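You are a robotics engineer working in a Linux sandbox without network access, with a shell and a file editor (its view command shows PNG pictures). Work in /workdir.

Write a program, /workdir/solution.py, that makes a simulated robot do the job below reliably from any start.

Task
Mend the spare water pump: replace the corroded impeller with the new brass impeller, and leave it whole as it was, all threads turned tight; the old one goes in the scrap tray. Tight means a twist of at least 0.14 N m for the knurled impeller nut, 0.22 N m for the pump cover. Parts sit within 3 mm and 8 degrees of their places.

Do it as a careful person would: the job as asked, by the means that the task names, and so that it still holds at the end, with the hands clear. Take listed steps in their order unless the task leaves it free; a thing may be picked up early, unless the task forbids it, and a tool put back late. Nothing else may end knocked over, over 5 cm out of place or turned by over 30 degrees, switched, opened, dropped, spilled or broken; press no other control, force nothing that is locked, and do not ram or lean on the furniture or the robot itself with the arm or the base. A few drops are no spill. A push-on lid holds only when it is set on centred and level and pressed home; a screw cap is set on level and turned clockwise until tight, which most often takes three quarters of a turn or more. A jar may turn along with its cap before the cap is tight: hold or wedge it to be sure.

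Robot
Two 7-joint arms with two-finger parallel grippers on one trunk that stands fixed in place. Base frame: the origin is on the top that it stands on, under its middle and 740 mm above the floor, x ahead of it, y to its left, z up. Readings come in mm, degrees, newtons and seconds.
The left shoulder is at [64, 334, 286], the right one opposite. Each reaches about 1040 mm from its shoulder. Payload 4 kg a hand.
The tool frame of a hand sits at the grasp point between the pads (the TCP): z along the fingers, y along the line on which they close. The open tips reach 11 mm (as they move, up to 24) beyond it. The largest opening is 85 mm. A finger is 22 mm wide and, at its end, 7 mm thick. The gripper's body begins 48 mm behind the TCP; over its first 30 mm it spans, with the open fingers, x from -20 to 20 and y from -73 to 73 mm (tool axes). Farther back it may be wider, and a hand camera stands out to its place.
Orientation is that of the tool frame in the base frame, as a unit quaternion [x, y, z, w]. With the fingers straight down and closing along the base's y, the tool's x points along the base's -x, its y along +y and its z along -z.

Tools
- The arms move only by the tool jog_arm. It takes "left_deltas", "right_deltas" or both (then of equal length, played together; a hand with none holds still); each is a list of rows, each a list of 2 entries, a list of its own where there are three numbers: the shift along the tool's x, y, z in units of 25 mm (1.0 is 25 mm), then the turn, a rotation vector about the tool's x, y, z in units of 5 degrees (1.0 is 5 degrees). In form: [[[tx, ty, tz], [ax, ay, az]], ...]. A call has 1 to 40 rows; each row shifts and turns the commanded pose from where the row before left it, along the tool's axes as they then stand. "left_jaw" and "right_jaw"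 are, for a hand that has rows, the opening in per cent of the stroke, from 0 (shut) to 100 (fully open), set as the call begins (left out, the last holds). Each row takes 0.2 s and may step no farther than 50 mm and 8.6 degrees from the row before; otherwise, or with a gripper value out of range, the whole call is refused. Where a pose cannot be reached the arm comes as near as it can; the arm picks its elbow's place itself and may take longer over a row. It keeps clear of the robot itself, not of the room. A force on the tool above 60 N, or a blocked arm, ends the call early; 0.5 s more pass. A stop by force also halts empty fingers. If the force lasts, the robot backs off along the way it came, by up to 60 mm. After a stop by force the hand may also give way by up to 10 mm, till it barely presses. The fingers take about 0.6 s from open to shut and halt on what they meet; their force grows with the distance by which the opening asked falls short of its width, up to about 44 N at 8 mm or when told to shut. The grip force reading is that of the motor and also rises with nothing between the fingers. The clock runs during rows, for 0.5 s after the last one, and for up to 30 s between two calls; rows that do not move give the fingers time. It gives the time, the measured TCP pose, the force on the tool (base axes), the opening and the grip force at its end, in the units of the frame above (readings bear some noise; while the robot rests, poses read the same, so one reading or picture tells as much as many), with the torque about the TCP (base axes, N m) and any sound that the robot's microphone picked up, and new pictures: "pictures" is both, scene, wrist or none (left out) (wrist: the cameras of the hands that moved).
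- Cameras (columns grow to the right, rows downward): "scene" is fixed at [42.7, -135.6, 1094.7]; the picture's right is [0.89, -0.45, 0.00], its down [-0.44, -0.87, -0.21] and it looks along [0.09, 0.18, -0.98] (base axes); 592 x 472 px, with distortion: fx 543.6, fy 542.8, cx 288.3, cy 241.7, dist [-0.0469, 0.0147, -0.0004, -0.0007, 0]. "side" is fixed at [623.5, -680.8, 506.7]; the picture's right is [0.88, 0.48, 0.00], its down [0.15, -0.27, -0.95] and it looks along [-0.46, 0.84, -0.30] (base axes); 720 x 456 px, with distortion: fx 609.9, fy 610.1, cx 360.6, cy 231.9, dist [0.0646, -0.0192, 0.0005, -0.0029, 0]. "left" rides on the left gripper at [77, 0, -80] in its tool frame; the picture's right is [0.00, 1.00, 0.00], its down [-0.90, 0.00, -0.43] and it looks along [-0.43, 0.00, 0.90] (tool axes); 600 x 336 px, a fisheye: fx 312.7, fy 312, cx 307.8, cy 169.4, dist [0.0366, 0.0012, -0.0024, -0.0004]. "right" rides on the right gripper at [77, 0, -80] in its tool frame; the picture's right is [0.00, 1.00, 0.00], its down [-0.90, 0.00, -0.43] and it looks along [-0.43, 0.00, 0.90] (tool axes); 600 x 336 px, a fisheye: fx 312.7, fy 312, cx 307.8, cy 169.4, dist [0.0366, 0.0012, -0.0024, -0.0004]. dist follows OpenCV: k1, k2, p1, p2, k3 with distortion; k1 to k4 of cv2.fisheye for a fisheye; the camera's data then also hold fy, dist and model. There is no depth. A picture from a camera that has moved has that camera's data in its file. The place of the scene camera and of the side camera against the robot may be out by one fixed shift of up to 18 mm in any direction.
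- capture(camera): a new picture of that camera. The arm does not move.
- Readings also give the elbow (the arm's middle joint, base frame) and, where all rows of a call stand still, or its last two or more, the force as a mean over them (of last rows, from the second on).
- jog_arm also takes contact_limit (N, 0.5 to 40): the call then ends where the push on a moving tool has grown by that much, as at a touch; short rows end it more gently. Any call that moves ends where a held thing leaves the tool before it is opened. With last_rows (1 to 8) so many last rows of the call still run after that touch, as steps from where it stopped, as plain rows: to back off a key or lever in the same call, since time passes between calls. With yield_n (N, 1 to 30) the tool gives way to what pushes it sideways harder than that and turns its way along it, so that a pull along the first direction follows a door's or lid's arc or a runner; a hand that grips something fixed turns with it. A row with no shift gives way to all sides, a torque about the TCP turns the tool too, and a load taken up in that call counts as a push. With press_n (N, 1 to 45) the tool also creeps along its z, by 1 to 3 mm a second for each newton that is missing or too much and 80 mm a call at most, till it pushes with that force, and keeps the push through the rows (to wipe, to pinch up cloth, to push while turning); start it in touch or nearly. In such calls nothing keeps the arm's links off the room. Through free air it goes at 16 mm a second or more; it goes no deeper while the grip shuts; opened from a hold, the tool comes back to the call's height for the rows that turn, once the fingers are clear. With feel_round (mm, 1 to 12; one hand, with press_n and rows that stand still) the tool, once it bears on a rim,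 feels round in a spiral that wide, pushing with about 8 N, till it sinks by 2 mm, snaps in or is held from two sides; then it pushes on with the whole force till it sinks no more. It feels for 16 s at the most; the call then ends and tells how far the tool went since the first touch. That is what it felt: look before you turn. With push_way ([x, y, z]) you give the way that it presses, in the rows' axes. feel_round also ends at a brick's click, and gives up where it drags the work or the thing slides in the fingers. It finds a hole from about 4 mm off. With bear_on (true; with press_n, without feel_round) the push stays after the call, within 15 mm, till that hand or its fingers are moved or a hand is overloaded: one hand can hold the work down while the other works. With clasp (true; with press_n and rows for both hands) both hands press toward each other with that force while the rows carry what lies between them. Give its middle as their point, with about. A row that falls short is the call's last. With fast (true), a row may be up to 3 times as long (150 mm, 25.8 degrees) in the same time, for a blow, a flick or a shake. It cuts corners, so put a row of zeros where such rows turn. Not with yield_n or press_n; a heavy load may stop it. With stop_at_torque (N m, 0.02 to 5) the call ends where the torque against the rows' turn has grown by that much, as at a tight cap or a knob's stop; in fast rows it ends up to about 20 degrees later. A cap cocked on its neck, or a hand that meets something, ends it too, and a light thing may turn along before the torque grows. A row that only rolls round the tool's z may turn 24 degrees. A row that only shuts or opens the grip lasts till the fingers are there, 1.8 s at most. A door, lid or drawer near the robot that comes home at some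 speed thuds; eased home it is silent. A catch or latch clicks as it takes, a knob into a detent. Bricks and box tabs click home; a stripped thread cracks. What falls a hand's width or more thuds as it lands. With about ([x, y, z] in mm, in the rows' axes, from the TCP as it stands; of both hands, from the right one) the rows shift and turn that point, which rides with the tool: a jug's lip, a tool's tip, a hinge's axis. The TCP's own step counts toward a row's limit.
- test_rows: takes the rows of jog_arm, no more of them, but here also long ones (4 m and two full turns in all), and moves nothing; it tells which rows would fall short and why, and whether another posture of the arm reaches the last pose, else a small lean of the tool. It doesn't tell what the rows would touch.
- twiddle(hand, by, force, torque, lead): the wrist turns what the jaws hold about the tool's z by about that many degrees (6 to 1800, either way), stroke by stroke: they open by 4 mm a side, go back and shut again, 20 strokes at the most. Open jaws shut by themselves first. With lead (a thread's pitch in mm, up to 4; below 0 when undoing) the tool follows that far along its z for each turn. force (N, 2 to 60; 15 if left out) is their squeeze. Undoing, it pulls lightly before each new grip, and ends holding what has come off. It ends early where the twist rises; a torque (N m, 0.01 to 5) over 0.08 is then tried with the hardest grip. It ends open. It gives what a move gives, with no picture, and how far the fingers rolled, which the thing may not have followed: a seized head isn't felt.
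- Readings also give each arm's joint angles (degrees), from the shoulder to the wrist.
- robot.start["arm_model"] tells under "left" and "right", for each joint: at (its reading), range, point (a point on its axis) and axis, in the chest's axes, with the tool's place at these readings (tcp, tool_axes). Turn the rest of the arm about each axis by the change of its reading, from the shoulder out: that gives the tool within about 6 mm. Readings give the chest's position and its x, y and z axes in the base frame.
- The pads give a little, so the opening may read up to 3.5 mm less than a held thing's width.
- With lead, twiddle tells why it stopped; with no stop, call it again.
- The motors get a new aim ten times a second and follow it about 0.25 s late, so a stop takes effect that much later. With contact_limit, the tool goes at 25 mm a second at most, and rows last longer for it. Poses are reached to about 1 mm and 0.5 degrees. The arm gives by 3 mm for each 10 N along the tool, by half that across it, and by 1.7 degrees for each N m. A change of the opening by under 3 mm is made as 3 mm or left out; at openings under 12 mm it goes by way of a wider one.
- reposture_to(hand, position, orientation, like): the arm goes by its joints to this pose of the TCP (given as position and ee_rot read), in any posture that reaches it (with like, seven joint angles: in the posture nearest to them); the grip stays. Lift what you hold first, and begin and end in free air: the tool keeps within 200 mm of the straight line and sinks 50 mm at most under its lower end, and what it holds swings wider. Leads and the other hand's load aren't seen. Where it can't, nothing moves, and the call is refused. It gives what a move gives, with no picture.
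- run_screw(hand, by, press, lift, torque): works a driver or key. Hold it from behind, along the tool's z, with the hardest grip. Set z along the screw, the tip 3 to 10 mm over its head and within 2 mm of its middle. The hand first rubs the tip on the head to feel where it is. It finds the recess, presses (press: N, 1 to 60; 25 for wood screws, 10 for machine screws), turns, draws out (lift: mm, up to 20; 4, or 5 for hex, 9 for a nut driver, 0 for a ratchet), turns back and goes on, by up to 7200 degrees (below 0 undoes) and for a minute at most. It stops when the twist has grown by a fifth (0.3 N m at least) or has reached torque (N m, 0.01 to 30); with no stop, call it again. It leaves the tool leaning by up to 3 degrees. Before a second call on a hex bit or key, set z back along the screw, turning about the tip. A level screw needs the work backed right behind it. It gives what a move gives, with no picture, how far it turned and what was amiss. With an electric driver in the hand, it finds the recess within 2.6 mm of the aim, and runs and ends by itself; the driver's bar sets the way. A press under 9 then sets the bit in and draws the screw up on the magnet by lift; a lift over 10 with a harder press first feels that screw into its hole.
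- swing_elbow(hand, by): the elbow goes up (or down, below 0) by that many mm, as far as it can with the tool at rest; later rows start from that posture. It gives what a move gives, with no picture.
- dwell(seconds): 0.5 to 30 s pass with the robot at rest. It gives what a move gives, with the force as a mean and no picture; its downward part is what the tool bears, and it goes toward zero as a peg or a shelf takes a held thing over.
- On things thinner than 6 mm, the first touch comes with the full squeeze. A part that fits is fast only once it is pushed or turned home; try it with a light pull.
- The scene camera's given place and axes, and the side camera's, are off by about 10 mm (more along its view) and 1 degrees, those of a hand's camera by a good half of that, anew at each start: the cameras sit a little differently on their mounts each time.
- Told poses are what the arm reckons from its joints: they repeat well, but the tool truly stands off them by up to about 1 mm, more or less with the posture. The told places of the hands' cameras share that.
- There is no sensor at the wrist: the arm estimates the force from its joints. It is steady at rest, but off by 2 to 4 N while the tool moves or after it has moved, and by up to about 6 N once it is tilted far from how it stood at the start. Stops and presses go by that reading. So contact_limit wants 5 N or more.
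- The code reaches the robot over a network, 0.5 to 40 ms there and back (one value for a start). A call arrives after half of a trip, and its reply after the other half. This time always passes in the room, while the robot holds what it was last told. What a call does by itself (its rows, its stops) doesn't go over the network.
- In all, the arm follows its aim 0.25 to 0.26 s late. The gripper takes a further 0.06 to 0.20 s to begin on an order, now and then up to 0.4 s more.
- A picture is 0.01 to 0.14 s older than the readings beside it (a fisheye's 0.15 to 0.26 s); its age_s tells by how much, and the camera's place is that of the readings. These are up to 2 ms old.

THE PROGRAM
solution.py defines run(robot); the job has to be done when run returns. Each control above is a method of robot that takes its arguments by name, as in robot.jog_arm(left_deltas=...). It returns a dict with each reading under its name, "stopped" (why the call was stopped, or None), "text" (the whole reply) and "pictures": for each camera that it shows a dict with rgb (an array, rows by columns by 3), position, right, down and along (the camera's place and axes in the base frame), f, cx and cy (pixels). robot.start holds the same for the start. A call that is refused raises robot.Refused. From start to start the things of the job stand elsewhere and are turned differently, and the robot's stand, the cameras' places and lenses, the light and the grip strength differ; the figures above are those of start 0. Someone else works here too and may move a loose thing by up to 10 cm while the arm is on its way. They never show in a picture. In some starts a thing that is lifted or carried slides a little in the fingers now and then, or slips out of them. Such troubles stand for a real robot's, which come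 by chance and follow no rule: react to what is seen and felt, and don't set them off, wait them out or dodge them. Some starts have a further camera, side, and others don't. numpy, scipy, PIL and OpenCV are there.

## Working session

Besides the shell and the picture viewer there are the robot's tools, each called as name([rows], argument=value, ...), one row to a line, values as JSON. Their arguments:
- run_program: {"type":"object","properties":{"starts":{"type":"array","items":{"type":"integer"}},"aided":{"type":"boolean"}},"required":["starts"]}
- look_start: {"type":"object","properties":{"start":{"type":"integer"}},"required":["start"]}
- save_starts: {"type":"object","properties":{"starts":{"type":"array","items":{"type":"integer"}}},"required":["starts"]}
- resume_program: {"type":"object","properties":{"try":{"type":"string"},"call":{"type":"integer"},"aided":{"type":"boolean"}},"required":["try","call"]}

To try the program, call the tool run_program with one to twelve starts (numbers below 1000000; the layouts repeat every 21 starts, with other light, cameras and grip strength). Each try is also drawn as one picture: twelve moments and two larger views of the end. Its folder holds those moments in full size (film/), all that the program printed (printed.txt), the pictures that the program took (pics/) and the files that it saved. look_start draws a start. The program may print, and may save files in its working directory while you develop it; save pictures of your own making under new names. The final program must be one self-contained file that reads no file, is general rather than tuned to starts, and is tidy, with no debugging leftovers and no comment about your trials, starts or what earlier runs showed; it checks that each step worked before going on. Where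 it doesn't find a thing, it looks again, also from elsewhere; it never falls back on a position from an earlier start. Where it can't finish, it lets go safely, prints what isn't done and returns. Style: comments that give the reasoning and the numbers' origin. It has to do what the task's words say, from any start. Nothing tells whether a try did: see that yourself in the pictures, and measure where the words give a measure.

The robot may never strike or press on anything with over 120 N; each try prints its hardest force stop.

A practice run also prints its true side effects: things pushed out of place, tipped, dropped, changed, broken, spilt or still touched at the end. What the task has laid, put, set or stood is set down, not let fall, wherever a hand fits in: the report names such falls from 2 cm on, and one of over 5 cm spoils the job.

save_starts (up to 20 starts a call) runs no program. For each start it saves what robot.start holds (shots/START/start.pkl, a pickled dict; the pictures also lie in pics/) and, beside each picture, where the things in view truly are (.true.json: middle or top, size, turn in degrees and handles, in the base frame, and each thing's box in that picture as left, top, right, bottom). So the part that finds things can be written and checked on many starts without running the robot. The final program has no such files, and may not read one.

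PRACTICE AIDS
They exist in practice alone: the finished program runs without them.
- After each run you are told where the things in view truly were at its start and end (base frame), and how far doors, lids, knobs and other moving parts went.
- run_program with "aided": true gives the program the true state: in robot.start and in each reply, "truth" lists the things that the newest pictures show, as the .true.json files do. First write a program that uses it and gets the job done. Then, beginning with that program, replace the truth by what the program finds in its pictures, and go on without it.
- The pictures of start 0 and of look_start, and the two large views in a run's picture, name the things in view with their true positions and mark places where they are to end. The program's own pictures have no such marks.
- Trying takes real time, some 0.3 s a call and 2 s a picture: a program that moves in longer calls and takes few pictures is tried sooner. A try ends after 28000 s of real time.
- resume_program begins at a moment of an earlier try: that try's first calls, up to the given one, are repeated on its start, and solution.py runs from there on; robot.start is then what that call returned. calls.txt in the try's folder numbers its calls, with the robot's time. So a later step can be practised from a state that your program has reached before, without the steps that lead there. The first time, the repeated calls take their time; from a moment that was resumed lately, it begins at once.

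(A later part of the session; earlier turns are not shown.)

```bash
cd /workdir; cat src/head.py src/see.py
```

```text
"""Mends the spare water pump: the corroded impeller comes out and the brass one goes in.

The pump comes apart from the top: screw cover, diffuser ring, knurled nut, impeller. The left arm
does all the work and lays the parts on bare table; the right arm is folded out of its way. Parts
are found by their round edges in the left hand's camera, which is first calibrated on the cover.

Lengths are in mm and angles in degrees, in the base frame, whose z = 0 is the table top. A pose of
the hand is (place of the TCP, yaw, lean): yaw is the bearing of its camera side, counted on past
a full turn, and lean tips its body toward that side.
"""
from contextlib import suppress
from dataclasses import dataclass, field
from itertools import groupby, islice, product
from operator import itemgetter
from typing import Callable

import cv2
import numpy as np
from scipy import ndimage
from scipy.optimize import least_squares
from scipy.spatial.transform import Rotation

HIGH = 240        # TCP height at which the fingers clear the closed pump (198) by 18
LOW = 125         # the same for what lies on the table: the cover (58) and a part hanging under the TCP (49)
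SURVEY = 330      # from here the camera takes in some 400 to each side, at about 1.3 mm a pixel
HEAD = 120        # what is higher than this lies in or on the pump's head, whose floor is at 128 and rim at 152
LEAN = 38         # any more, and the camera would touch the table
TRIES = 12        # standing a part up again takes up to four
STILL = [[0, 0, 0], [0, 0, 0]]
LEVEL, UP = np.eye(3)[:2], np.eye(3)[2]


class Trouble(Exception):
    """The step cannot be done."""


class Slip(Trouble):
    """The part has left the fingers."""


class Blocked(Trouble):
    """The arm did not get where it was sent."""


@dataclass(eq=False)
class Part:
    """A part of the pump: how it is made, and how it is believed to lie. Heights are over its foot."""
    name: str
    body: tuple           # a disc and a hub on it: radius and height of the one, radius and top of the other
    edges: list           # round edges seen from above, as (radius, height); the first lies in the top face
    under: list           # the same from below
    colour: Callable      # tests the logs of its red, green and blue (white is 5.6)
    grip: float           # height of the TCP when it is held by its hub
    width: float          # across the flats of the hub
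    rim: tuple            # the other place to hold it: height, distance from its axis, width
    seat: float           # height of its foot over the table when it is home in the pump
    turns: float = 0.0    # thread: turns from its start to tight
    pitch: float = 0.0
    tight: float = 0.0    # N m, from the task
    square: float = 0.0   # side of the square hole, if it has one
    in_pump: bool = True
    loose: bool = False   # off its thread
    place: np.ndarray = None  # of its middle, outside the pump
    ground: float = 0.0   # height of what it lies on there
    axis: np.ndarray = field(default_factory=UP.copy)  # from its foot to its top
    yaw: float = 0.0      # a yaw of the hand at which the pads meet flats; on its side, that of its axis
    seat_yaw: float = 0.0

    @property
    def radius(self):
        return self.body[0]

    @property
    def top(self):
        return self.body[3]

    @property
    def on_side(self):
        return abs(self.axis[2]) < 0.9

    @property
    def standoff(self):
        """From so far back along the fingers, they are clear of it however it lies, and it is in full view."""
        return self.radius + 25

    def height(self, axis):
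        """How high its middle is over the ground when its axis points that way."""
        disc, rim, hub, top = self.body
        return max(radius * np.hypot(*axis[:2]) + (top / 2 - height) * axis[2]
                   for radius, height in ((disc, 0), (disc, rim), (hub, top)))

    def postures(self, ground):
        """The ways its axis can point at rest: up, down, or as it lies on the edges of disc and hub.
        Propped up in the pump's head, it can point any way."""
        disc, rim, hub, top = self.body
        tilts = range(0, 181, 15) if ground > HEAD else (0, 90 + np.degrees(np.arctan2(disc - hub, top - rim)), 180)
        return [np.r_[side * bearing(heading), up] for up, side in map(bearing, tilts)
                for heading in np.linspace(0, 360, 1 + round(23 * side), endpoint=False)]


def pump_parts():
    """The sizes are those of this make of pump, measured with the jaws, by touch and in pictures.
    Each grip leaves the fingertips 2 or 3 over whatever lies under the gripped step."""
    impeller = dict(body=(26, 6, 12, 24), edges=[(5.7, 24), (26, 2)], under=[(26, 0), (5.7, 0)],
                    grip=35.5, width=22.3, rim=(3, 0, 52), seat=128, square=11)
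    return (
        Part("pump cover", (47.5, 20, 20, 58), [(8.5, 58), (20, 57), (47.5, 20)], [(47.5, 0), (22, 17)],
             lambda r, g, b: b > r + 0.05,  # blue, however pale under glare
             grip=49, width=54.7, rim=(4, 45.5, 4), seat=140, turns=2, pitch=2.2, tight=0.22),
        Part("diffuser ring", (35, 6, 21, 30), [(15, 30), (21, 30), (35, 2)], [(35, 0), (15, 0)],
             lambda r, g, b: (abs(r - b) < 0.35) & (abs(g - r + 0.05) < 0.17) & (g < 4.7),  # black
             grip=36, width=41.9, rim=(3, 0, 70), seat=140),
        Part("impeller nut", (11, 0, 11, 14), [(11, 14), (3, 14)], [(11, 0), (3, 0)],
             lambda r, g, b: (abs(r - b) < 0.35) & (abs(g - r + 0.05) < 0.17) & (g > 3.6),  # steel
             grip=26.5, width=20.5, rim=(7, 0, 20.5), seat=152, turns=6.5, pitch=1.0, tight=0.14),
        Part("corroded impeller", **impeller,
             colour=lambda r, g, b: (g > r + 0.05) & (g > b) & (g < 5.3)),  # verdigris
        Part("brass impeller", **impeller, in_pump=False,
             colour=lambda r, g, b: (r > g - 0.05) & ((r > b + 0.6) | (r > 5.1))))  # yellow, or white under glare


def wrap(angle, period=360.0):
    return (angle + period / 2) % period - period / 2


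def bearing(angle):
    return np.array([np.cos(np.radians(angle)), np.sin(np.radians(angle))])


def heading(way):
    return np.degrees(np.arctan2(way[1], way[0]))


def apart(a, b):
    """Distance in the plane of the table."""
    return np.linalg.norm(np.asarray(a)[..., :2] - np.asarray(b)[..., :2], axis=-1)


# ---------------------------------------------------------------------------------------- seeing

class View:
    """One picture, with the geometry of the camera that took it."""

    def __init__(self, picture, mount=np.zeros(6), shift=np.zeros(2)):
        """`mount` is how the camera truly sits: a shift and a turn, in its own axes. `shift` is in the base frame."""
        self.picture, self.rgb = picture, picture["rgb"]
        axes = np.column_stack([picture["right"], picture["down"], picture["along"]])
        self.place = picture["position"] + axes @ mount[:3] + np.r_[shift, 0]
        self.axes = axes @ Rotation.from_rotvec(np.radians(mount[3:])).as_matrix()
        self.focal = np.array([picture["f"], picture.get("fy", picture["f"])])
        self.middle = np.array([picture["cx"], picture["cy"]])
        self.dist = np.array(picture.get("dist", [0] * 5), float)
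        self.fisheye = picture.get("model") == "fisheye"

    def pixels(self, points):
        """Where points of the base frame show in the picture; far outside it if behind the lens."""
        x, y, z = np.moveaxis((points - self.place) @ self.axes, -1, 0)
        k, side = self.dist, np.hypot(x, y) + 1e-9
        angle = np.arctan2(side, z)
        if self.fisheye:
            scale = angle * np.polyval([*k[3::-1], 1], angle ** 2) / side
            u, v = x * scale, y * scale
        else:
            x, y = x / np.maximum(z, 1), y / np.maximum(z, 1)
            r2 = x * x + y * y
            scale = np.polyval([k[4], k[1], k[0], 1], r2)
            u = x * scale + 2 * k[2] * x * y + k[3] * (r2 + 2 * x * x)
            v = y * scale + 2 * k[3] * x * y + k[2] * (r2 + 2 * y * y)
        ahead = angle < (1.3 if self.fisheye else 0.8)  # the lens formulas fold back beyond this
        return np.where(ahead[..., None], np.stack([u, v], -1) * self.focal + self.middle, -99)

    def pixel_size(self, xy, z):
        return np.linalg.norm(self.place - [*xy, z]) / self.focal[0]

    def plan(self, xy, z, count, cell, ways=LEVEL):
        """A plane through that point, with columns and rows along these two ways: `count` cells to each
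        side of it. Gives the log of the colours, and what is in view."""
        steps = np.arange(-count, count + 1) * cell
        uv = self.pixels(np.dstack(np.meshgrid(steps, steps)) @ ways + [*xy, z]).astype("f4")
        rgb = cv2.remap(self.rgb, uv[..., 0], uv[..., 1], cv2.INTER_LINEAR, borderMode=cv2.BORDER_REPLICATE)
        seen = ((uv >= 0) & (uv <= np.array(self.rgb.shape[1::-1]) - 1)).all(-1)
        return np.log(rgb.astype("f4") + 12), seen  # the 12 keeps the grain of black parts small

    def edges(self, xy, z, count, cell, ways=LEVEL):
        """Edges in that plane as complex numbers: twice the edge's direction as the phase, and a
        size that is near 1 for any clear edge, so glare and dim light count alike."""
        colour, seen = self.plan(xy, z, count, cell, ways)
        colour = cv2.GaussianBlur(colour, (0, 0), 0.8)
        slope = (cv2.Sobel(colour, -1, 1, 0) + 1j * cv2.Sobel(colour, -1, 0, 1)) / 8
        faint = 0.03  # a change of 3 % from cell to cell is still wood grain or noise
        size = (np.abs(slope) ** 2).sum(-1) + 3 * faint ** 2
        return (slope ** 2).sum(-1) / size * ndimage.binary_erosion(seen, iterations=2)

    def shows(self, part, places, z):
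        """Whether the picture has the part's colour round each of these places, by the median of three rings."""
        rings = np.concatenate([share * part.radius * bearing(np.arange(0, 360, 30)).T for share in (0.35, 0.6, 0.8)])
        uv = self.pixels(np.insert(np.asarray(places)[..., None, :] + rings, 2, z, axis=-1))
        u, v = np.moveaxis(np.clip(np.round(uv), 0, np.array(self.rgb.shape[1::-1]) - 1).astype(int), -1, 0)
        return part.colour(*np.log(np.median(self.rgb[v, u], axis=-2) + 12).T)


def circle(radius):
    """An outline: its points and their normals, as complex numbers."""
    normals = np.exp(2j * np.pi * np.arange(96) / 96)
    return radius * normals, normals


def oblong(length, width, yaw):
    along = np.linspace(-0.42, 0.42, 24)  # short of the corners, which are rounded
    points = np.concatenate([length / 2 + 1j * width * along, length * along + 0.5j * width])
    normals = np.repeat([1, 1j], along.size)
    turn = np.exp(1j * np.radians(yaw))
    return np.append(points, -points) * turn, np.append(normals, normals) * turn


def agreement(edges, outline, cell):
    """For each cell, how well the edges follow the outline laid round it, from -1 to 1."""
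    points, normals = outline
    half = int(np.abs(points).max() / cell) + 2
    stencil = np.zeros((2 * half + 1, 2 * half + 1), complex)
    column, row = half + points.real / cell, half + points.imag / cell
    for r in (np.floor(row), np.floor(row) + 1):
        for c in (np.floor(column), np.floor(column) + 1):
            share = (1 - np.abs(row - r)) * (1 - np.abs(column - c)) / points.size
            np.add.at(stencil, (r.astype(int), c.astype(int)), share * normals ** 2)
    return sum(cv2.filter2D(pick(edges).astype("f4"), -1, pick(stencil).astype("f4"), borderType=cv2.BORDER_CONSTANT)
               for pick in (np.real, np.imag))


def peaks(fit, xy, count, cell, reach, most):
    """The best hilltops of a map within `reach` of its middle, as (fit, place), between cells."""
    steps = np.arange(-count, count + 1) * cell
    tops = (fit == ndimage.maximum_filter(fit, 7)) & (np.hypot(*np.meshgrid(steps, steps)) <= reach) & (fit > 0)
    found = []
    for row, column in sorted(np.argwhere(tops), key=lambda at: -fit[tuple(at)])[:most]:
        fine = [(c - a) / (2 * (2 * b - a - c) + 1e-9)
                for a, b, c in (fit[row, column - 1:column + 2], fit[row - 1:row + 2, column])]
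        found.append((float(fit[row, column]), xy + steps[[column, row]] + cell * np.array(fine)))
    return found


def match(view, circles, xy, foot, reach, most=6):
    """Places near xy where a round part shows. `circles` are its edges: (radius, height over its foot)."""
    cell = view.pixel_size(xy, foot + max(height for _, height in circles))
    count = int((reach + max(radius for radius, _ in circles)) / cell) + 4
    fit = np.mean([agreement(view.edges(xy, foot + height, count, cell), circle(radius), cell)
                   for radius, height in circles], axis=0)
    return peaks(fit, np.asarray(xy, float), count, cell, reach, most)


def sightings(view, part, xy, foot, reach):
    """Places near xy that have the part's edges and colour, as (fit, place), the best first.
    A part in clear view fits by 0.6 to 0.9; glare or fingers in the way bring that down to 0.4."""
    return [(fit, place) for fit, place in match(view, part.edges, xy, foot, reach)
            if fit > 0.35 and view.shows(part, place, foot + part.top / 2)]


def outline(part, axis, sight):
    """The edges of a part that show from the direction `sight`: points, from its middle, and the steps between them."""
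    disc, rim, hub, top = part.body
    across = np.cross(axis, sight + 1e-6)
    across /= np.linalg.norm(across)
    turn = np.linspace(0, 2 * np.pi, 33)[:, None]
    ring = np.cos(turn) * across + np.sin(turn) * np.cross(across, axis)  # the near half comes first
    from_top, on_side = sight @ axis > 0, abs(axis[2]) < 0.9
    lines = [radius * ring + height * axis for radius, height in (part.edges if from_top else part.under)]
    for radius, low, high in ((disc, 0, rim), (hub, rim, top)):
        if on_side and high > low:
            flank = np.linspace(low, high, 5)[:, None] * axis
            lines += [flank + radius * across, flank - radius * across, radius * ring[:17] + (low if from_top else high) * axis]
    points = np.concatenate([line[1:] + line[:-1] for line in lines]) / 2
    steps = np.concatenate([np.diff(line, axis=0) for line in lines])
    hidden = np.zeros(len(points), bool)
    if on_side:
        rays = points[:, None] + np.arange(3, 2 * disc, 2)[:, None] * sight
        height = rays @ axis
        radius = np.sqrt(np.abs((rays ** 2).sum(-1) - height ** 2))
        hidden = ((np.abs(height - top / 2) < top / 2 - 0.3) & (radius < np.where(height < rim, disc, hub) - 0.8)).any(axis=1)
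        hidden[:0 if from_top else 32 * len(part.under)] = False  # the underside is hollow
    return points[~hidden] - top / 2 * axis, steps[~hidden]


def likeness(view, part, axes, xy, offsets, ground, cell):
    """How well the edges follow a part's outline, for each of its axes and each offset from xy.
    They are compared in the plane that faces the camera there."""
    sight = np.r_[xy, ground + part.top / 2] - view.place
    distance = np.linalg.norm(sight)
    sight, across = sight / distance, np.cross(sight, view.axes[:, 1])
    across /= np.linalg.norm(across)
    ways, count = np.array([across, np.cross(sight, across)]), int(1.6 * (np.abs(offsets).max() + part.radius) / cell)
    edges, onto, fits = view.edges(xy, ground + part.top / 2, count, cell, ways).astype("c8"), [1, 1j] @ ways, []
    for axis in axes:
        points, steps = outline(part, axis, -sight)
        points[:, 2] += part.height(axis) - part.top / 2
        depth = 1 + np.add.outer(offsets @ sight[:2], points @ sight, dtype="f4") / distance
        at = np.add.outer(offsets @ onto[:2], points @ onto, dtype="c8") / (depth * cell) + (count + 0.5) * (1 + 1j)
        found = edges[np.clip(at.imag.astype(int), 0, 2 * count), np.clip(at.real.astype(int), 0, 2 * count)]
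        way = steps @ onto - (points @ onto) * (steps @ sight) / distance + 1e-6
        fits.append(-(found @ (way.conj() ** 2 / np.abs(way))).real / np.abs(way).sum())
    return np.array(fits)


def posture(views, part, xy, reach, ground, trust=0.0):
    """How a part near xy lies: (fit, place, axis, ground). The two views that show it best decide; the
    wrong colour costs 0.3. Up to `trust` is taken off for each of place and axis, as they differ from what is believed."""
    cell = max(part.radius / 22, min(view.pixel_size(xy, ground) for view in views))
    steps = np.arange(-(reach // cell), reach // cell + 1) * cell
    offsets, axes = np.dstack(np.meshgrid(steps, steps)).reshape(-1, 2), part.postures(ground)
    fits = [likeness(view, part, axes, xy, offsets, ground, cell) - 0.3 * ~view.shows(part, xy + offsets, ground + part.top / 2)
            for view in views]
    fits = np.sort(fits, axis=0)[-2:].mean(axis=0)
    fits -= trust * np.add.outer(np.array(axes) @ part.axis < 0.9, apart(offsets, (0, 0)) / reach)
    axis, offset = np.unravel_index(fits.argmax(), fits.shape)
    return float(fits.max()), xy + offsets[offset], axes[axis], ground


def match_tray(view, xy, reach, most=3):
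    """The same for the scrap tray, by its rim: 118 by 98, 22 high, turned any way."""
    cell = max(view.pixel_size(xy, 22), 1.5)
    count = int((reach + 80) / cell) + 4
    edges = view.edges(xy, 22, count, cell)
    fit = np.max([agreement(edges, oblong(118, 98, yaw), cell) for yaw in range(0, 180, 4)], axis=0)
    return peaks(fit, np.asarray(xy, float), count, cell, reach, most)


def square_yaw(view, xy, z, side):
    """How a square of this side round xy is turned (it repeats every 90 degrees), and how clearly."""
    cell = view.pixel_size(xy, z) / 1.5
    count = int(side / cell) + 4
    edges = view.edges(xy, z, count, cell)
    steps = np.arange(-count, count + 1) * cell
    near = np.hypot(*np.meshgrid(steps, steps)) < 0.72 * side
    total = (edges[near] ** 2 * np.abs(edges[near])).sum()
    return np.degrees(np.angle(total)) / 4, np.abs(total) / (np.abs(edges[near]) ** 3).sum()


def calibrate(pictures, cover, xy):
    """Finds how the hand's camera sits, from pictures of the dot on the cover taken at several heights
    and yaws: an error of the camera turns with the hand and the dot does not. Gives the dot's place,
    the camera's mount, and in how many pictures the two agree."""
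    height = cover.seat + cover.top
    guess = np.r_[xy, np.zeros(6)]

    def misses(x):
        """How far each picture puts the dot from x[:2], in mm."""
        views = [(View(picture, x[2:]), dot) for picture, dot in dots]
        return np.array([(view.pixels(np.r_[x[:2], height]) - dot) * view.pixel_size(x[:2], height) for view, dot in views])

    def misfit(x):
        # Weights: the arm's poses are good to about 0.5; the mount is told to about 5, and 0.5 degrees.
        return np.r_[misses(x).ravel() / 0.5, x[2:5] / 5, x[5:] / 0.5]

    for edges, reach in ((cover.edges, 25), (cover.edges[:1], 5)):  # the whole cover, then its dot alone
        views = [View(picture, guess[2:]) for picture in pictures]
        dots = [(view.picture, view.pixels(np.r_[place, height])) for view in views
                for _, place in match(view, edges, guess[:2], cover.seat, reach, 1)]
        for loss in ("soft_l1", "cauchy"):  # a glint taken for the dot loses its weight
            guess = least_squares(misfit, guess, loss=loss, f_scale=3).x
    return guess[:2], guess[2:], int(np.sum(np.linalg.norm(misses(guess).reshape(-1, 2), axis=1) < 2))


class Table:
    """A map of where the table round the pump has been seen bare."""
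    COUNT, CELL = 160, 2.5

    def __init__(self, middle, feet):
        steps = np.arange(-self.COUNT, self.COUNT + 1) * self.CELL
        self.middle, self.places = middle, middle + np.dstack(np.meshgrid(steps, steps))
        self.bare = np.zeros(self.places.shape[:2], bool)
        # The hand gets no nearer than 100 to where the robot stands, and a part may stray by 100.
        self.crowded = np.maximum(200 - np.min([apart(self.places, foot) for foot in feet], axis=0), 0)

    def read(self, view):
        """What a view shows well, and what of that is bare: it has the hue of most of the wood near the pump, and no edges."""
        colour, seen = view.plan(self.middle, 0, self.COUNT, self.CELL)
        seen &= apart(self.places, view.place) < 1.2 * view.place[2]  # a flat glance sees under things
        r, g, b = cv2.split(cv2.GaussianBlur(colour, (0, 0), 1.2))
        red, green, light = r - b, g - (r + b) / 2, (r + g + b) / 3
        wood = seen & (red > 0.28) & (apart(self.places, self.middle) < 260)
        if wood.sum() < 300:
            return seen, np.zeros_like(seen)
        even = np.hypot(cv2.Sobel(light, -1, 1, 0), cv2.Sobel(light, -1, 0, 1)) / 8 < 0.07
        alike = (np.abs(red - np.median(red[wood])) < 0.17) & (np.abs(green - np.median(green[wood])) < 0.05)
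        return seen, seen & even & alike

    def add(self, view):
        self.bare |= self.read(view)[1]

    def covered(self, view):
        """The middles of the squares of 40 by 40 in which a view shows anything but bare table."""
        seen, bare = self.read(view)
        squares = ndimage.uniform_filter((seen & ~bare).astype(float), 16)[::16, ::16]
        return self.places[::16, ::16][squares > 0.08]

    def cell(self, places):
        steps = np.round((np.asarray(places)[..., :2] - self.middle) / self.CELL) + self.COUNT
        return tuple(np.clip(steps, 0, 2 * self.COUNT).astype(int).T[::-1])

    def under(self, things, margin):
        return np.any([apart(self.places, xy) < radius + margin for xy, radius, *_ in things], axis=0)

    def room(self, ground):
        """For each cell, how far that ground reaches all round it."""
        return ndimage.distance_transform_edt(np.pad(ground, 1))[1:-1, 1:-1] * self.CELL

    def spots(self, things, radius, near):
        """Places to lay a part: those with room for the fingers as well first, and the nearer."""
        room = self.room(ndimage.binary_opening(self.bare, iterations=3) & ~self.under(things, 0))[::4, ::4]
        places = self.places[::4, ::4]
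        merit = np.minimum(room, radius + 35) - 0.1 * apart(places, near) - 0.3 * self.crowded[::4, ::4]
        merit[room < max(radius + 12, 38)] = -np.inf  # 38: the open fingers round the smallest parts
        while np.isfinite(merit.max()):
            best = places[np.unravel_index(merit.argmax(), merit.shape)]
            yield best
            merit[apart(places, best) < 35] = -np.inf

    def known(self, things):
        """A test for places that are well inside bare table or known things, so that nothing tall stands there."""
        room = self.room(ndimage.binary_opening(self.bare, iterations=3) | self.under(things, 30))
        return lambda places: np.all(room[self.cell(places)] > 30)


# ---------------------------------------------------------------------------------------- moving
```

```bash
cd /workdir; cat src/arm.py src/hook.py build.sh
```

```text
def tool_axes(yaw, lean=0.0):
    c, s = bearing(yaw)
    down = np.array([[c, s, 0], [s, -c, 0], [0, 0, -1]])
    return down @ Rotation.from_rotvec([0, -np.radians(lean), 0]).as_matrix()


def tool_pose(model, chest, joints):
    """Place and axes of a tool at these joint angles."""
    turn, shift = np.eye(3), np.zeros(3)
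    for at, point, axis, joint in zip(model["at"], model["point"], model["axis"], joints):
        one = Rotation.from_rotvec(np.radians(joint - at) * np.array(axis) / np.linalg.norm(axis)).as_matrix()
        shift = shift + turn @ (point - one @ point)
        turn = turn @ one
    return chest + turn @ model["tcp"] + shift, turn @ np.transpose(model["tool_axes"])


def backed(pose, distance):
    """The pose that lies so far back along the fingers."""
    place, yaw, lean = pose
    return place - distance * tool_axes(yaw, lean)[:, 2], yaw, lean


def tips(width):
    """How far the fingertips reach beyond the TCP at this opening."""
    return 24 - 13 * (width / 85) ** 3


def clearance(balls, things):
    """The least gap between balls (x, y, z, radius) and upright cylinders (place, radius, bottom, top)."""
    z = balls[:, 2]
    return min((np.hypot(np.maximum(apart(balls, xy) - radius, 0), z - np.clip(z, bottom, top)) - balls[:, 3]).min()
               for xy, radius, bottom, top in things)


@dataclass(eq=False)
class Hold:
    """How a part sits in the hand: its middle and axis in the tool's frame, and its width between the pads."""
    part: Part
    middle: np.ndarray
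    axis: np.ndarray
    width: float
    room: float = 7  # between it and each pad of the open hand

    @classmethod
    def on(cls, part, axis=UP, yaw=0, lean=0):
        """The hold that a hand at this yaw and lean has on a part whose axis points that way, if any."""
        def corner(angle):  # the pads bear 7 from their ends and are 22 wide, so a corner dips this far below that
            return np.abs(bearing(angle)) @ [7, 11]

        axes = tool_axes(yaw, lean)
        hold, (height, aside, width) = cls(part, None, axis @ axes, None), part.rim
        if hold.askew:  # the jaws span all of it, and it turns between them as it will
            height, width = part.top / 2, 2 * part.radius
        elif axis[2] > 0.9 or abs(hold.slant) < (97 if aside else 45):  # by the hub; beyond 97 the fingers would cut through the disc
            height, aside, width = part.grip - tips(part.width) + corner(hold.slant), 0, part.width
        if width > 75 or aside and abs(hold.slant) < 140:  # the cover is too wide to span: a finger has to go into its skirt
            return None
        pinch = (height - part.top / 2) * axis
        pinch[2] = max(pinch[2], 2.5 + corner(lean) - part.height(axis))
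        hold.middle, hold.width = [0, aside, tips(width) - 7] - pinch @ axes, width
        return hold

    @property
    def askew(self):
        return abs(self.axis[1]) > 0.3

    @property
    def straight(self):
        return self.axis[2] < -0.99

    @property
    def jaw(self):
        return min(self.width + 2 * self.room, 85)

    @property
    def slant(self):
        """How far the part is tilted toward the camera's side when the hand is upright."""
        return round(np.degrees(np.arctan2(self.axis[0], -self.axis[2])))

    @property
    def carry(self):
        """The TCP height for crossing the open pump: the highest that can be under a part is the
        diffuser, at 170, and 16 are left for a part that has slid in the fingers."""
        return self.pose((0, 0), 186, 0, 0)[0][2]

    def pose(self, xy, ground, yaw, lean):
        """The hand's pose when the part rests on that ground, with its middle over xy."""
        axes = tool_axes(yaw, lean)
        return np.r_[xy, ground + self.part.height(axes @ self.axis)] - axes @ self.middle, yaw, lean

    def balls(self, pose):
        """The open hand as balls: fingers, body, wrist and camera; and last the part."""
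        fingers = [(0, side * (self.jaw / 2 + out), z, radius)
                   for out, z, radius in ((3, 14, 11), (9, -10, 14), (18, -35, 17), (25, -62, 21)) for side in (-1, 1)]
        body = [(0, 0, -62, 21), (0, 0, -105, 42), (0, 0, -150, 45), (0, 0, -200, 60), (77, 0, -85, 30)]
        balls = np.array(fingers + body + [(*self.middle, self.part.radius)])
        return np.column_stack([pose[0] + balls[:, :3] @ tool_axes(*pose[1:]).T, balls[:, 3]])


class Arm:
    """The left arm. Rows add to the commanded pose, not the measured one, so that is kept here as `aim`."""

    def __init__(self, robot):
        self.robot, self.read = robot, robot.start
        self.load = None
        self.lean = 0.0
        self.take_measured()

    @property
    def place(self):
        return np.array(self.read["left_position"], float)

    @property
    def axes(self):
        return Rotation.from_quat(self.read["left_ee_rot"]).as_matrix()

    @property
    def pose(self):
        return self.aim.copy(), self.yaw, self.lean

    def straight_yaw(self, xy):
        """The yaw over xy at which the wrist is in the middle of its range."""
        return heading(np.asarray(xy[:2]) - self.robot.start["arm_model"]["left"]["point"][0][:2])

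    def take_measured(self):
        """In free air, and after most stops, the arm is commanded to where it is."""
        self.aim, self.aim_axes = self.place, self.axes
        rough = self.straight_yaw(self.aim) - self.read["left_joint angles"][6]  # tells which full turn it is in
        self.yaw = rough + wrap(np.degrees(np.arctan2(self.aim_axes[0, 1], -self.aim_axes[1, 1])) - rough)

    def settle(self):
        """Lets the arm come to rest in free air. Friction leaves it within 0.6 of the commanded place;
        what is beyond that has crept into the reckoning here, and is taken out."""
        self.send([STILL])
        off = self.place - self.aim
        self.aim = self.aim + off - np.clip(off, -0.6, 0.6)

    def rows(self, way, step=48, turn=8):
        """Rows for straight legs through these poses. A row may be 50 and 8.6 degrees long, a mere roll 24."""
        place, axes, yaw, lean, rows = self.aim, self.aim_axes, self.yaw, self.lean, []
        for goal, to_yaw, to_lean in way:
            shift = np.asarray(goal, float) - place
            askew = Rotation.from_matrix(tool_axes(yaw, lean).T @ axes).as_rotvec()
            angle = np.hypot(to_yaw - yaw, to_lean - lean) + np.degrees(np.linalg.norm(askew))
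            roll = np.allclose([*shift, *askew, lean, to_lean], 0)
            count = int(np.ceil(max(np.linalg.norm(shift) / step, angle / max(turn, 23 * roll)) - 1e-6))
            for part in np.arange(1, count + 1) / count:
                then = tool_axes(yaw + (to_yaw - yaw) * part, lean + (to_lean - lean) * part)
                then = then @ Rotation.from_rotvec(askew * (1 - part)).as_matrix()
                rows.append([np.round(axes.T @ shift / count / 25, 6).tolist(),
                             np.round(np.degrees(Rotation.from_matrix(axes.T @ then).as_rotvec()) / 5, 6).tolist()])
                axes = then
            place, yaw, lean = place + shift, to_yaw, to_lean
        return rows or [STILL]

    def reaches(self, *way):
        rows = self.rows(way, 1000, 20)  # short turns keep to the real path, but only 40 rows can be tested
        try:
            return "every row is in reach" in self.robot.test_rows(left_deltas=rows if len(rows) <= 40 else self.rows(way, 1000, 60))["text"]
        except self.robot.Refused:  # longer than can be tested
            return False

    def send(self, rows, **options):
        """Runs rows, and tells why they were stopped, if they were. Raises Slip if the load is gone."""
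        for first in range(0, len(rows), 40):
            self.read = self.robot.jog_arm(left_deltas=rows[first:first + 40], **options)
            stop = self.read["stopped"] or ""
            if self.load and ("left the tool" in stop or not self.holds(self.load)):
                raise Slip(f"the {self.load.part.name} slipped from the fingers")
            if stop:
                break
        return stop

    def run(self, way, step=48, **options):
        rows = self.rows(way, step)
        place, self.yaw, self.lean = way[-1]
        self.aim, self.aim_axes = np.array(place, float), tool_axes(self.yaw, self.lean)
        return self.send(rows, **options)

    def is_off(self):
        turned = np.degrees(Rotation.from_matrix(self.axes.T @ self.aim_axes).magnitude())
        return np.linalg.norm(self.place - self.aim) > 6 or turned > 5

    def check(self, stop):
        """A pose out of reach is not told as a stop, so the measured pose is compared too, once the
        arm has had time to catch up."""
        if not stop and self.is_off():
            stop = self.send([STILL] * 5)
        if stop or self.is_off():
            self.take_measured()
            raise Blocked(f"the arm did not get where it was sent ({stop or 'out of reach'})")

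    def travel(self, way, **options):
        """A load goes at half speed, 120 mm/s, so that it is not flung if it slips."""
        self.check(self.run(way, 24 if self.load else 48, **options))

    def move(self, place, yaw=None, lean=None):
        self.travel([(place, self.yaw if yaw is None else yaw, self.lean if lean is None else lean)])

    def roll(self, yaw):
        self.move(self.aim, yaw)

    def slide(self, shift, step=4, force=7):
        """Moves gently by that much. True if something holds it back. The force reading wanders by
        some 4 N, so a touch counts only if a second push gets no farther."""
        goal, along = (self.aim + shift, self.yaw, self.lean), shift / np.linalg.norm(shift)
        while True:
            before = self.place
            stop = self.run([goal], step, contact_limit=force)
            if "row's line" not in stop:
                self.check(stop)
                return False
            self.aim += along * (along @ (self.place - self.aim))
            if along @ (self.place - before) < 1.5:
                return True

    def slide_to(self, z, **options):
        return self.slide((z - self.aim[2]) * UP, **options)

    def press(self, rows, **options):
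        """Rows with a steady push. They leave the commanded pose some mm off, until `come_free`."""
        self.send(rows, **options)
        self.take_measured()

    def come_free(self, z):
        """Rises out of touch, where the commanded pose can be read off the measured one again."""
        self.send(self.rows([(np.r_[self.aim[:2], z], self.yaw, self.lean)], 15) + [STILL] * 2)
        self.take_measured()

    def holds(self, hold):
        # The pads give by some 2, and a part is up to a tenth wider at its corners than at its flats.
        play = hold.width - 8 if hold.askew else max(3.5, hold.width / 10)
        return self.read["left_finger_force"] > 8 and abs(self.read["left_width"] - hold.width) < play

    def grip(self, hold):
        self.send([STILL], left_jaw=0)
        if not self.holds(hold):
            raise Slip(f"the fingers missed the {hold.part.name}")
        self.load = hold

    def open(self, width):
        self.load = None
        self.send([STILL], left_jaw=min(width / 0.85, 100))

    def reposture(self, hand, joints):
        place, axes = tool_pose(self.robot.start["arm_model"][hand], np.array(self.read["chest position"]), joints)
        self.read = self.robot.reposture_to(hand=hand, position=place.tolist(), like=list(joints),
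                                            orientation=Rotation.from_matrix(axes).as_quat().tolist())
        if self.read["stopped"]:
            raise Trouble(f"the {hand} arm was stopped ({self.read['stopped']})")


# --------------------------------------------------------------------------------------- the job



# ======================= DEV HOOK (not in the final program) =======================
import functools, pickle, time, traceback
_L = open('log.txt', 'w'); _T = {}; _N = {'reach': 0, 'look': 0}; _J = []; _NOTE = []; _CHEAT = False
np.set_printoptions(precision=1, suppress=True, linewidth=200)
_NAMES = {'pump cover': 'pump cover', 'diffuser ring': 'diffuser ring', 'impeller nut': 'knurled impeller nut', 'corroded impeller': 'corroded impeller', 'brass impeller': 'new brass impeller'}
def _log(*a): print(*a, file=_L, flush=True)
def _truth(r):
    for t in r.get('truth') or []: _T[t['name']] = t
def _true(part):
    t = _T.get(_NAMES[part.name]); return t and (np.array(t['centre']), t.get('yaw'), t.get('tilt'))
def _belief(p): return f"{p.place} g{p.ground} tilt {np.degrees(np.arccos(p.axis[2])):.0f} yaw {p.yaw:.0f}"
_send = Arm.send
def _send2(self, rows, **o):
    try: return _send(self, rows, **o)
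    finally:
        r = self.read; _truth(r); heard = [l for l in r['text'].split('\n') if 'heard' in l]
        _log(f"    t={r['time_s']:.1f} n={len(rows)} {o} p={self.place} d={self.place - self.aim} yaw={self.yaw:.0f} lean={self.lean} F={r['left_ft_force']} Tz={r['left_ft_torque'][2]} w={r['left_width']} g={r['left_finger_force']}", 'J=%s E=%s' % (np.round(r['left_joint angles']).astype(int).tolist(), r['left_elbow'][2]) if len(rows) > 6 else '', (r['stopped'] or '')[:150], *heard)
        for l in r['text'].split('\n'):
            if 'out of reach' in l: _log('    REACH', l[:300])
        if heard: _NOTE.append(f"t={r['time_s']:.0f} {heard[0][7:30]}")
        if 'feel_round' in o or 'press_n' in o: _NOTE.append(f"t={r['time_s']:.0f} {'feel' if 'feel_round' in o else 'rock'} {self.load and self.load.part.name[:8]} z={self.place[2]}")
Arm.send = _send2
class _Proxy:
    def __init__(s, r): s._r = r
    def __getattr__(s, n): return getattr(s._r, n)
    def test_rows(s, **k):
        _N['reach'] += 1; r = s._r.test_rows(**k); t = r['text']
        _WHY.append('ok' if 'every row is in reach' in t else 'arm' if 'other arm' in t else 'body' if "robot's body" in t else 'joint' if 'at its end' in t else 'other'); _TXT[:] = [t]
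        return r
_WHY = []; _TXT = []
def _look(self):
    self.arm.settle()
    r = self.robot.capture(camera='left'); _truth(r); _N['look'] += 1
    view = View(r['pictures']['left'], self.mount, self.shift)
    state = dict(shift=self.shift, axis=self.axis, tray=self.tray, yaws=self.yaws, t=self.arm.read['time_s'], misses=list(self.misses), truth=dict(_T),
                 parts={p.name: {k: v for k, v in vars(p).items() if k in ('place', 'axis', 'ground', 'yaw', 'in_pump', 'loose', 'seat_yaw')} for p in self.parts})
    pickle.dump((view.picture, self.mount, self.arm.pose, r.get('truth'), list(_J), state), open(f"look{_N['look']:03d}.pkl", 'wb'))
    _log('    LOOK', _N['look'])
    if self.table: self.table.add(view)
    return view
Job.look = _look
_posture = posture
def posture(views, part, xy, reach, *a, **k):
    out = _posture(views, part, xy, reach, *a, **k)
    if _J and _J[-1].startswith('spot'): _log('    FIT %.2f' % out[0], out[1:])
    return out
def _wrong(part):
    t = _true(part)
    if not t or part.in_pump: return False
    cls = lambda tilt: 0 if tilt < 40 else 1 if tilt < 150 else 0 if part.name == 'impeller nut' else 2
    return apart(part.place, t[0]) > 8 or cls(t[2]) != cls(np.degrees(np.arccos(part.axis[2])))
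def _wrap(name):
    f = getattr(Job, name)
    @functools.wraps(f)
    def g(self, *a, **k):
        part = next((x for x in a if isinstance(x, Part)), self.arm.load and self.arm.load.part); n = _N['reach']; t0 = time.process_time()
        _J.append(name + (':' + part.name if part else ''))
        if name not in ('route', 'straighten'): _log('>' * len(_J), _J[-1], f"t={self.arm.read['time_s']:.0f}")
        try:
            out = f(self, *a, **k)
            if name == 'route': _log('    ROUTE', a[1], 'slant', a[0][0][0].slant, out and (out[1].slant, out[1].width, len(out[0]), out[0][-1]), 'tests', {w: _WHY[n:].count(w) for w in set(_WHY[n:])})
            elif name in ('sight_pump', 'unscrew'): _log('    AXIS', out, self.axis, np.round(self.mount, 2).tolist(), self.yaws, _true(self.cover))
            elif name == 'find_shaft': _log('    SHAFT', self.old.yaw - 22.5, _true(self.old))
            elif name == 'find_tray': _log('    TRAY', self.tray, _T.get('scrap tray', {}).get('centre'))
            elif name in ('find_part', 'spot', 'recover'):
                bad = out is not False and _wrong(part)
                _log('    PART', out, _belief(part), part.in_pump, 'true', _true(part), 'WRONG' * int(bad), f'cpu {time.process_time() - t0:.1f}')
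                if bad and name != 'recover': _NOTE.append(f"t={self.arm.read['time_s']:.0f} WRONG {_J[-1][:14]}")
                if bad and _CHEAT and name == 'find_part':
                    t = _true(part); part.place = t[0][:2]; part.ground = 0
            elif out is not None: _log('    =', name, out)
            if out is False and name in ('seat', 'spot', 'screw_on', 'stands_home', 'sight_pump'): _NOTE.append(f"t={self.arm.read['time_s']:.0f} FALSE {_J[-1][:16]}")
            return out
        except Exception as e:
            _log('    !!', name, repr(e)); raise
        finally: _J.pop()
    setattr(Job, name, g)
for _n in 'find_pump sight_pump find_tray find_impeller find_part spot find_shaft route straighten pick fish search_head lay_aside take_out recover unscrew screw_on stands_home seat put_aside scrap refit let_go'.split(): _wrap(_n)
_run = run
def run(robot):
    _truth(robot.start); box = []; init = Job.__init__
    def init2(self, r): init(self, r); box.append(self)
    Job.__init__ = init2
    try: _run(_Proxy(robot))
    except Exception: print(traceback.format_exc()[-600:]); _log(traceback.format_exc())
    print(f"t={box[0].arm.read['time_s']:.0f}", _N, *_NOTE[:14], sep=' | ')
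#!/bin/sh
# build.sh [dev [extra.py]] -> solution.py
cd /workdir
cat src/head.py src/see.py src/arm.py src/job.py > solution.py
[ "$1" = dev ] && cat src/hook.py >> solution.py
[ -n "$2" ] && cat "$2" >> solution.py
python3 -c "import ast;ast.parse(open('solution.py').read())" && wc -l solution.py
```

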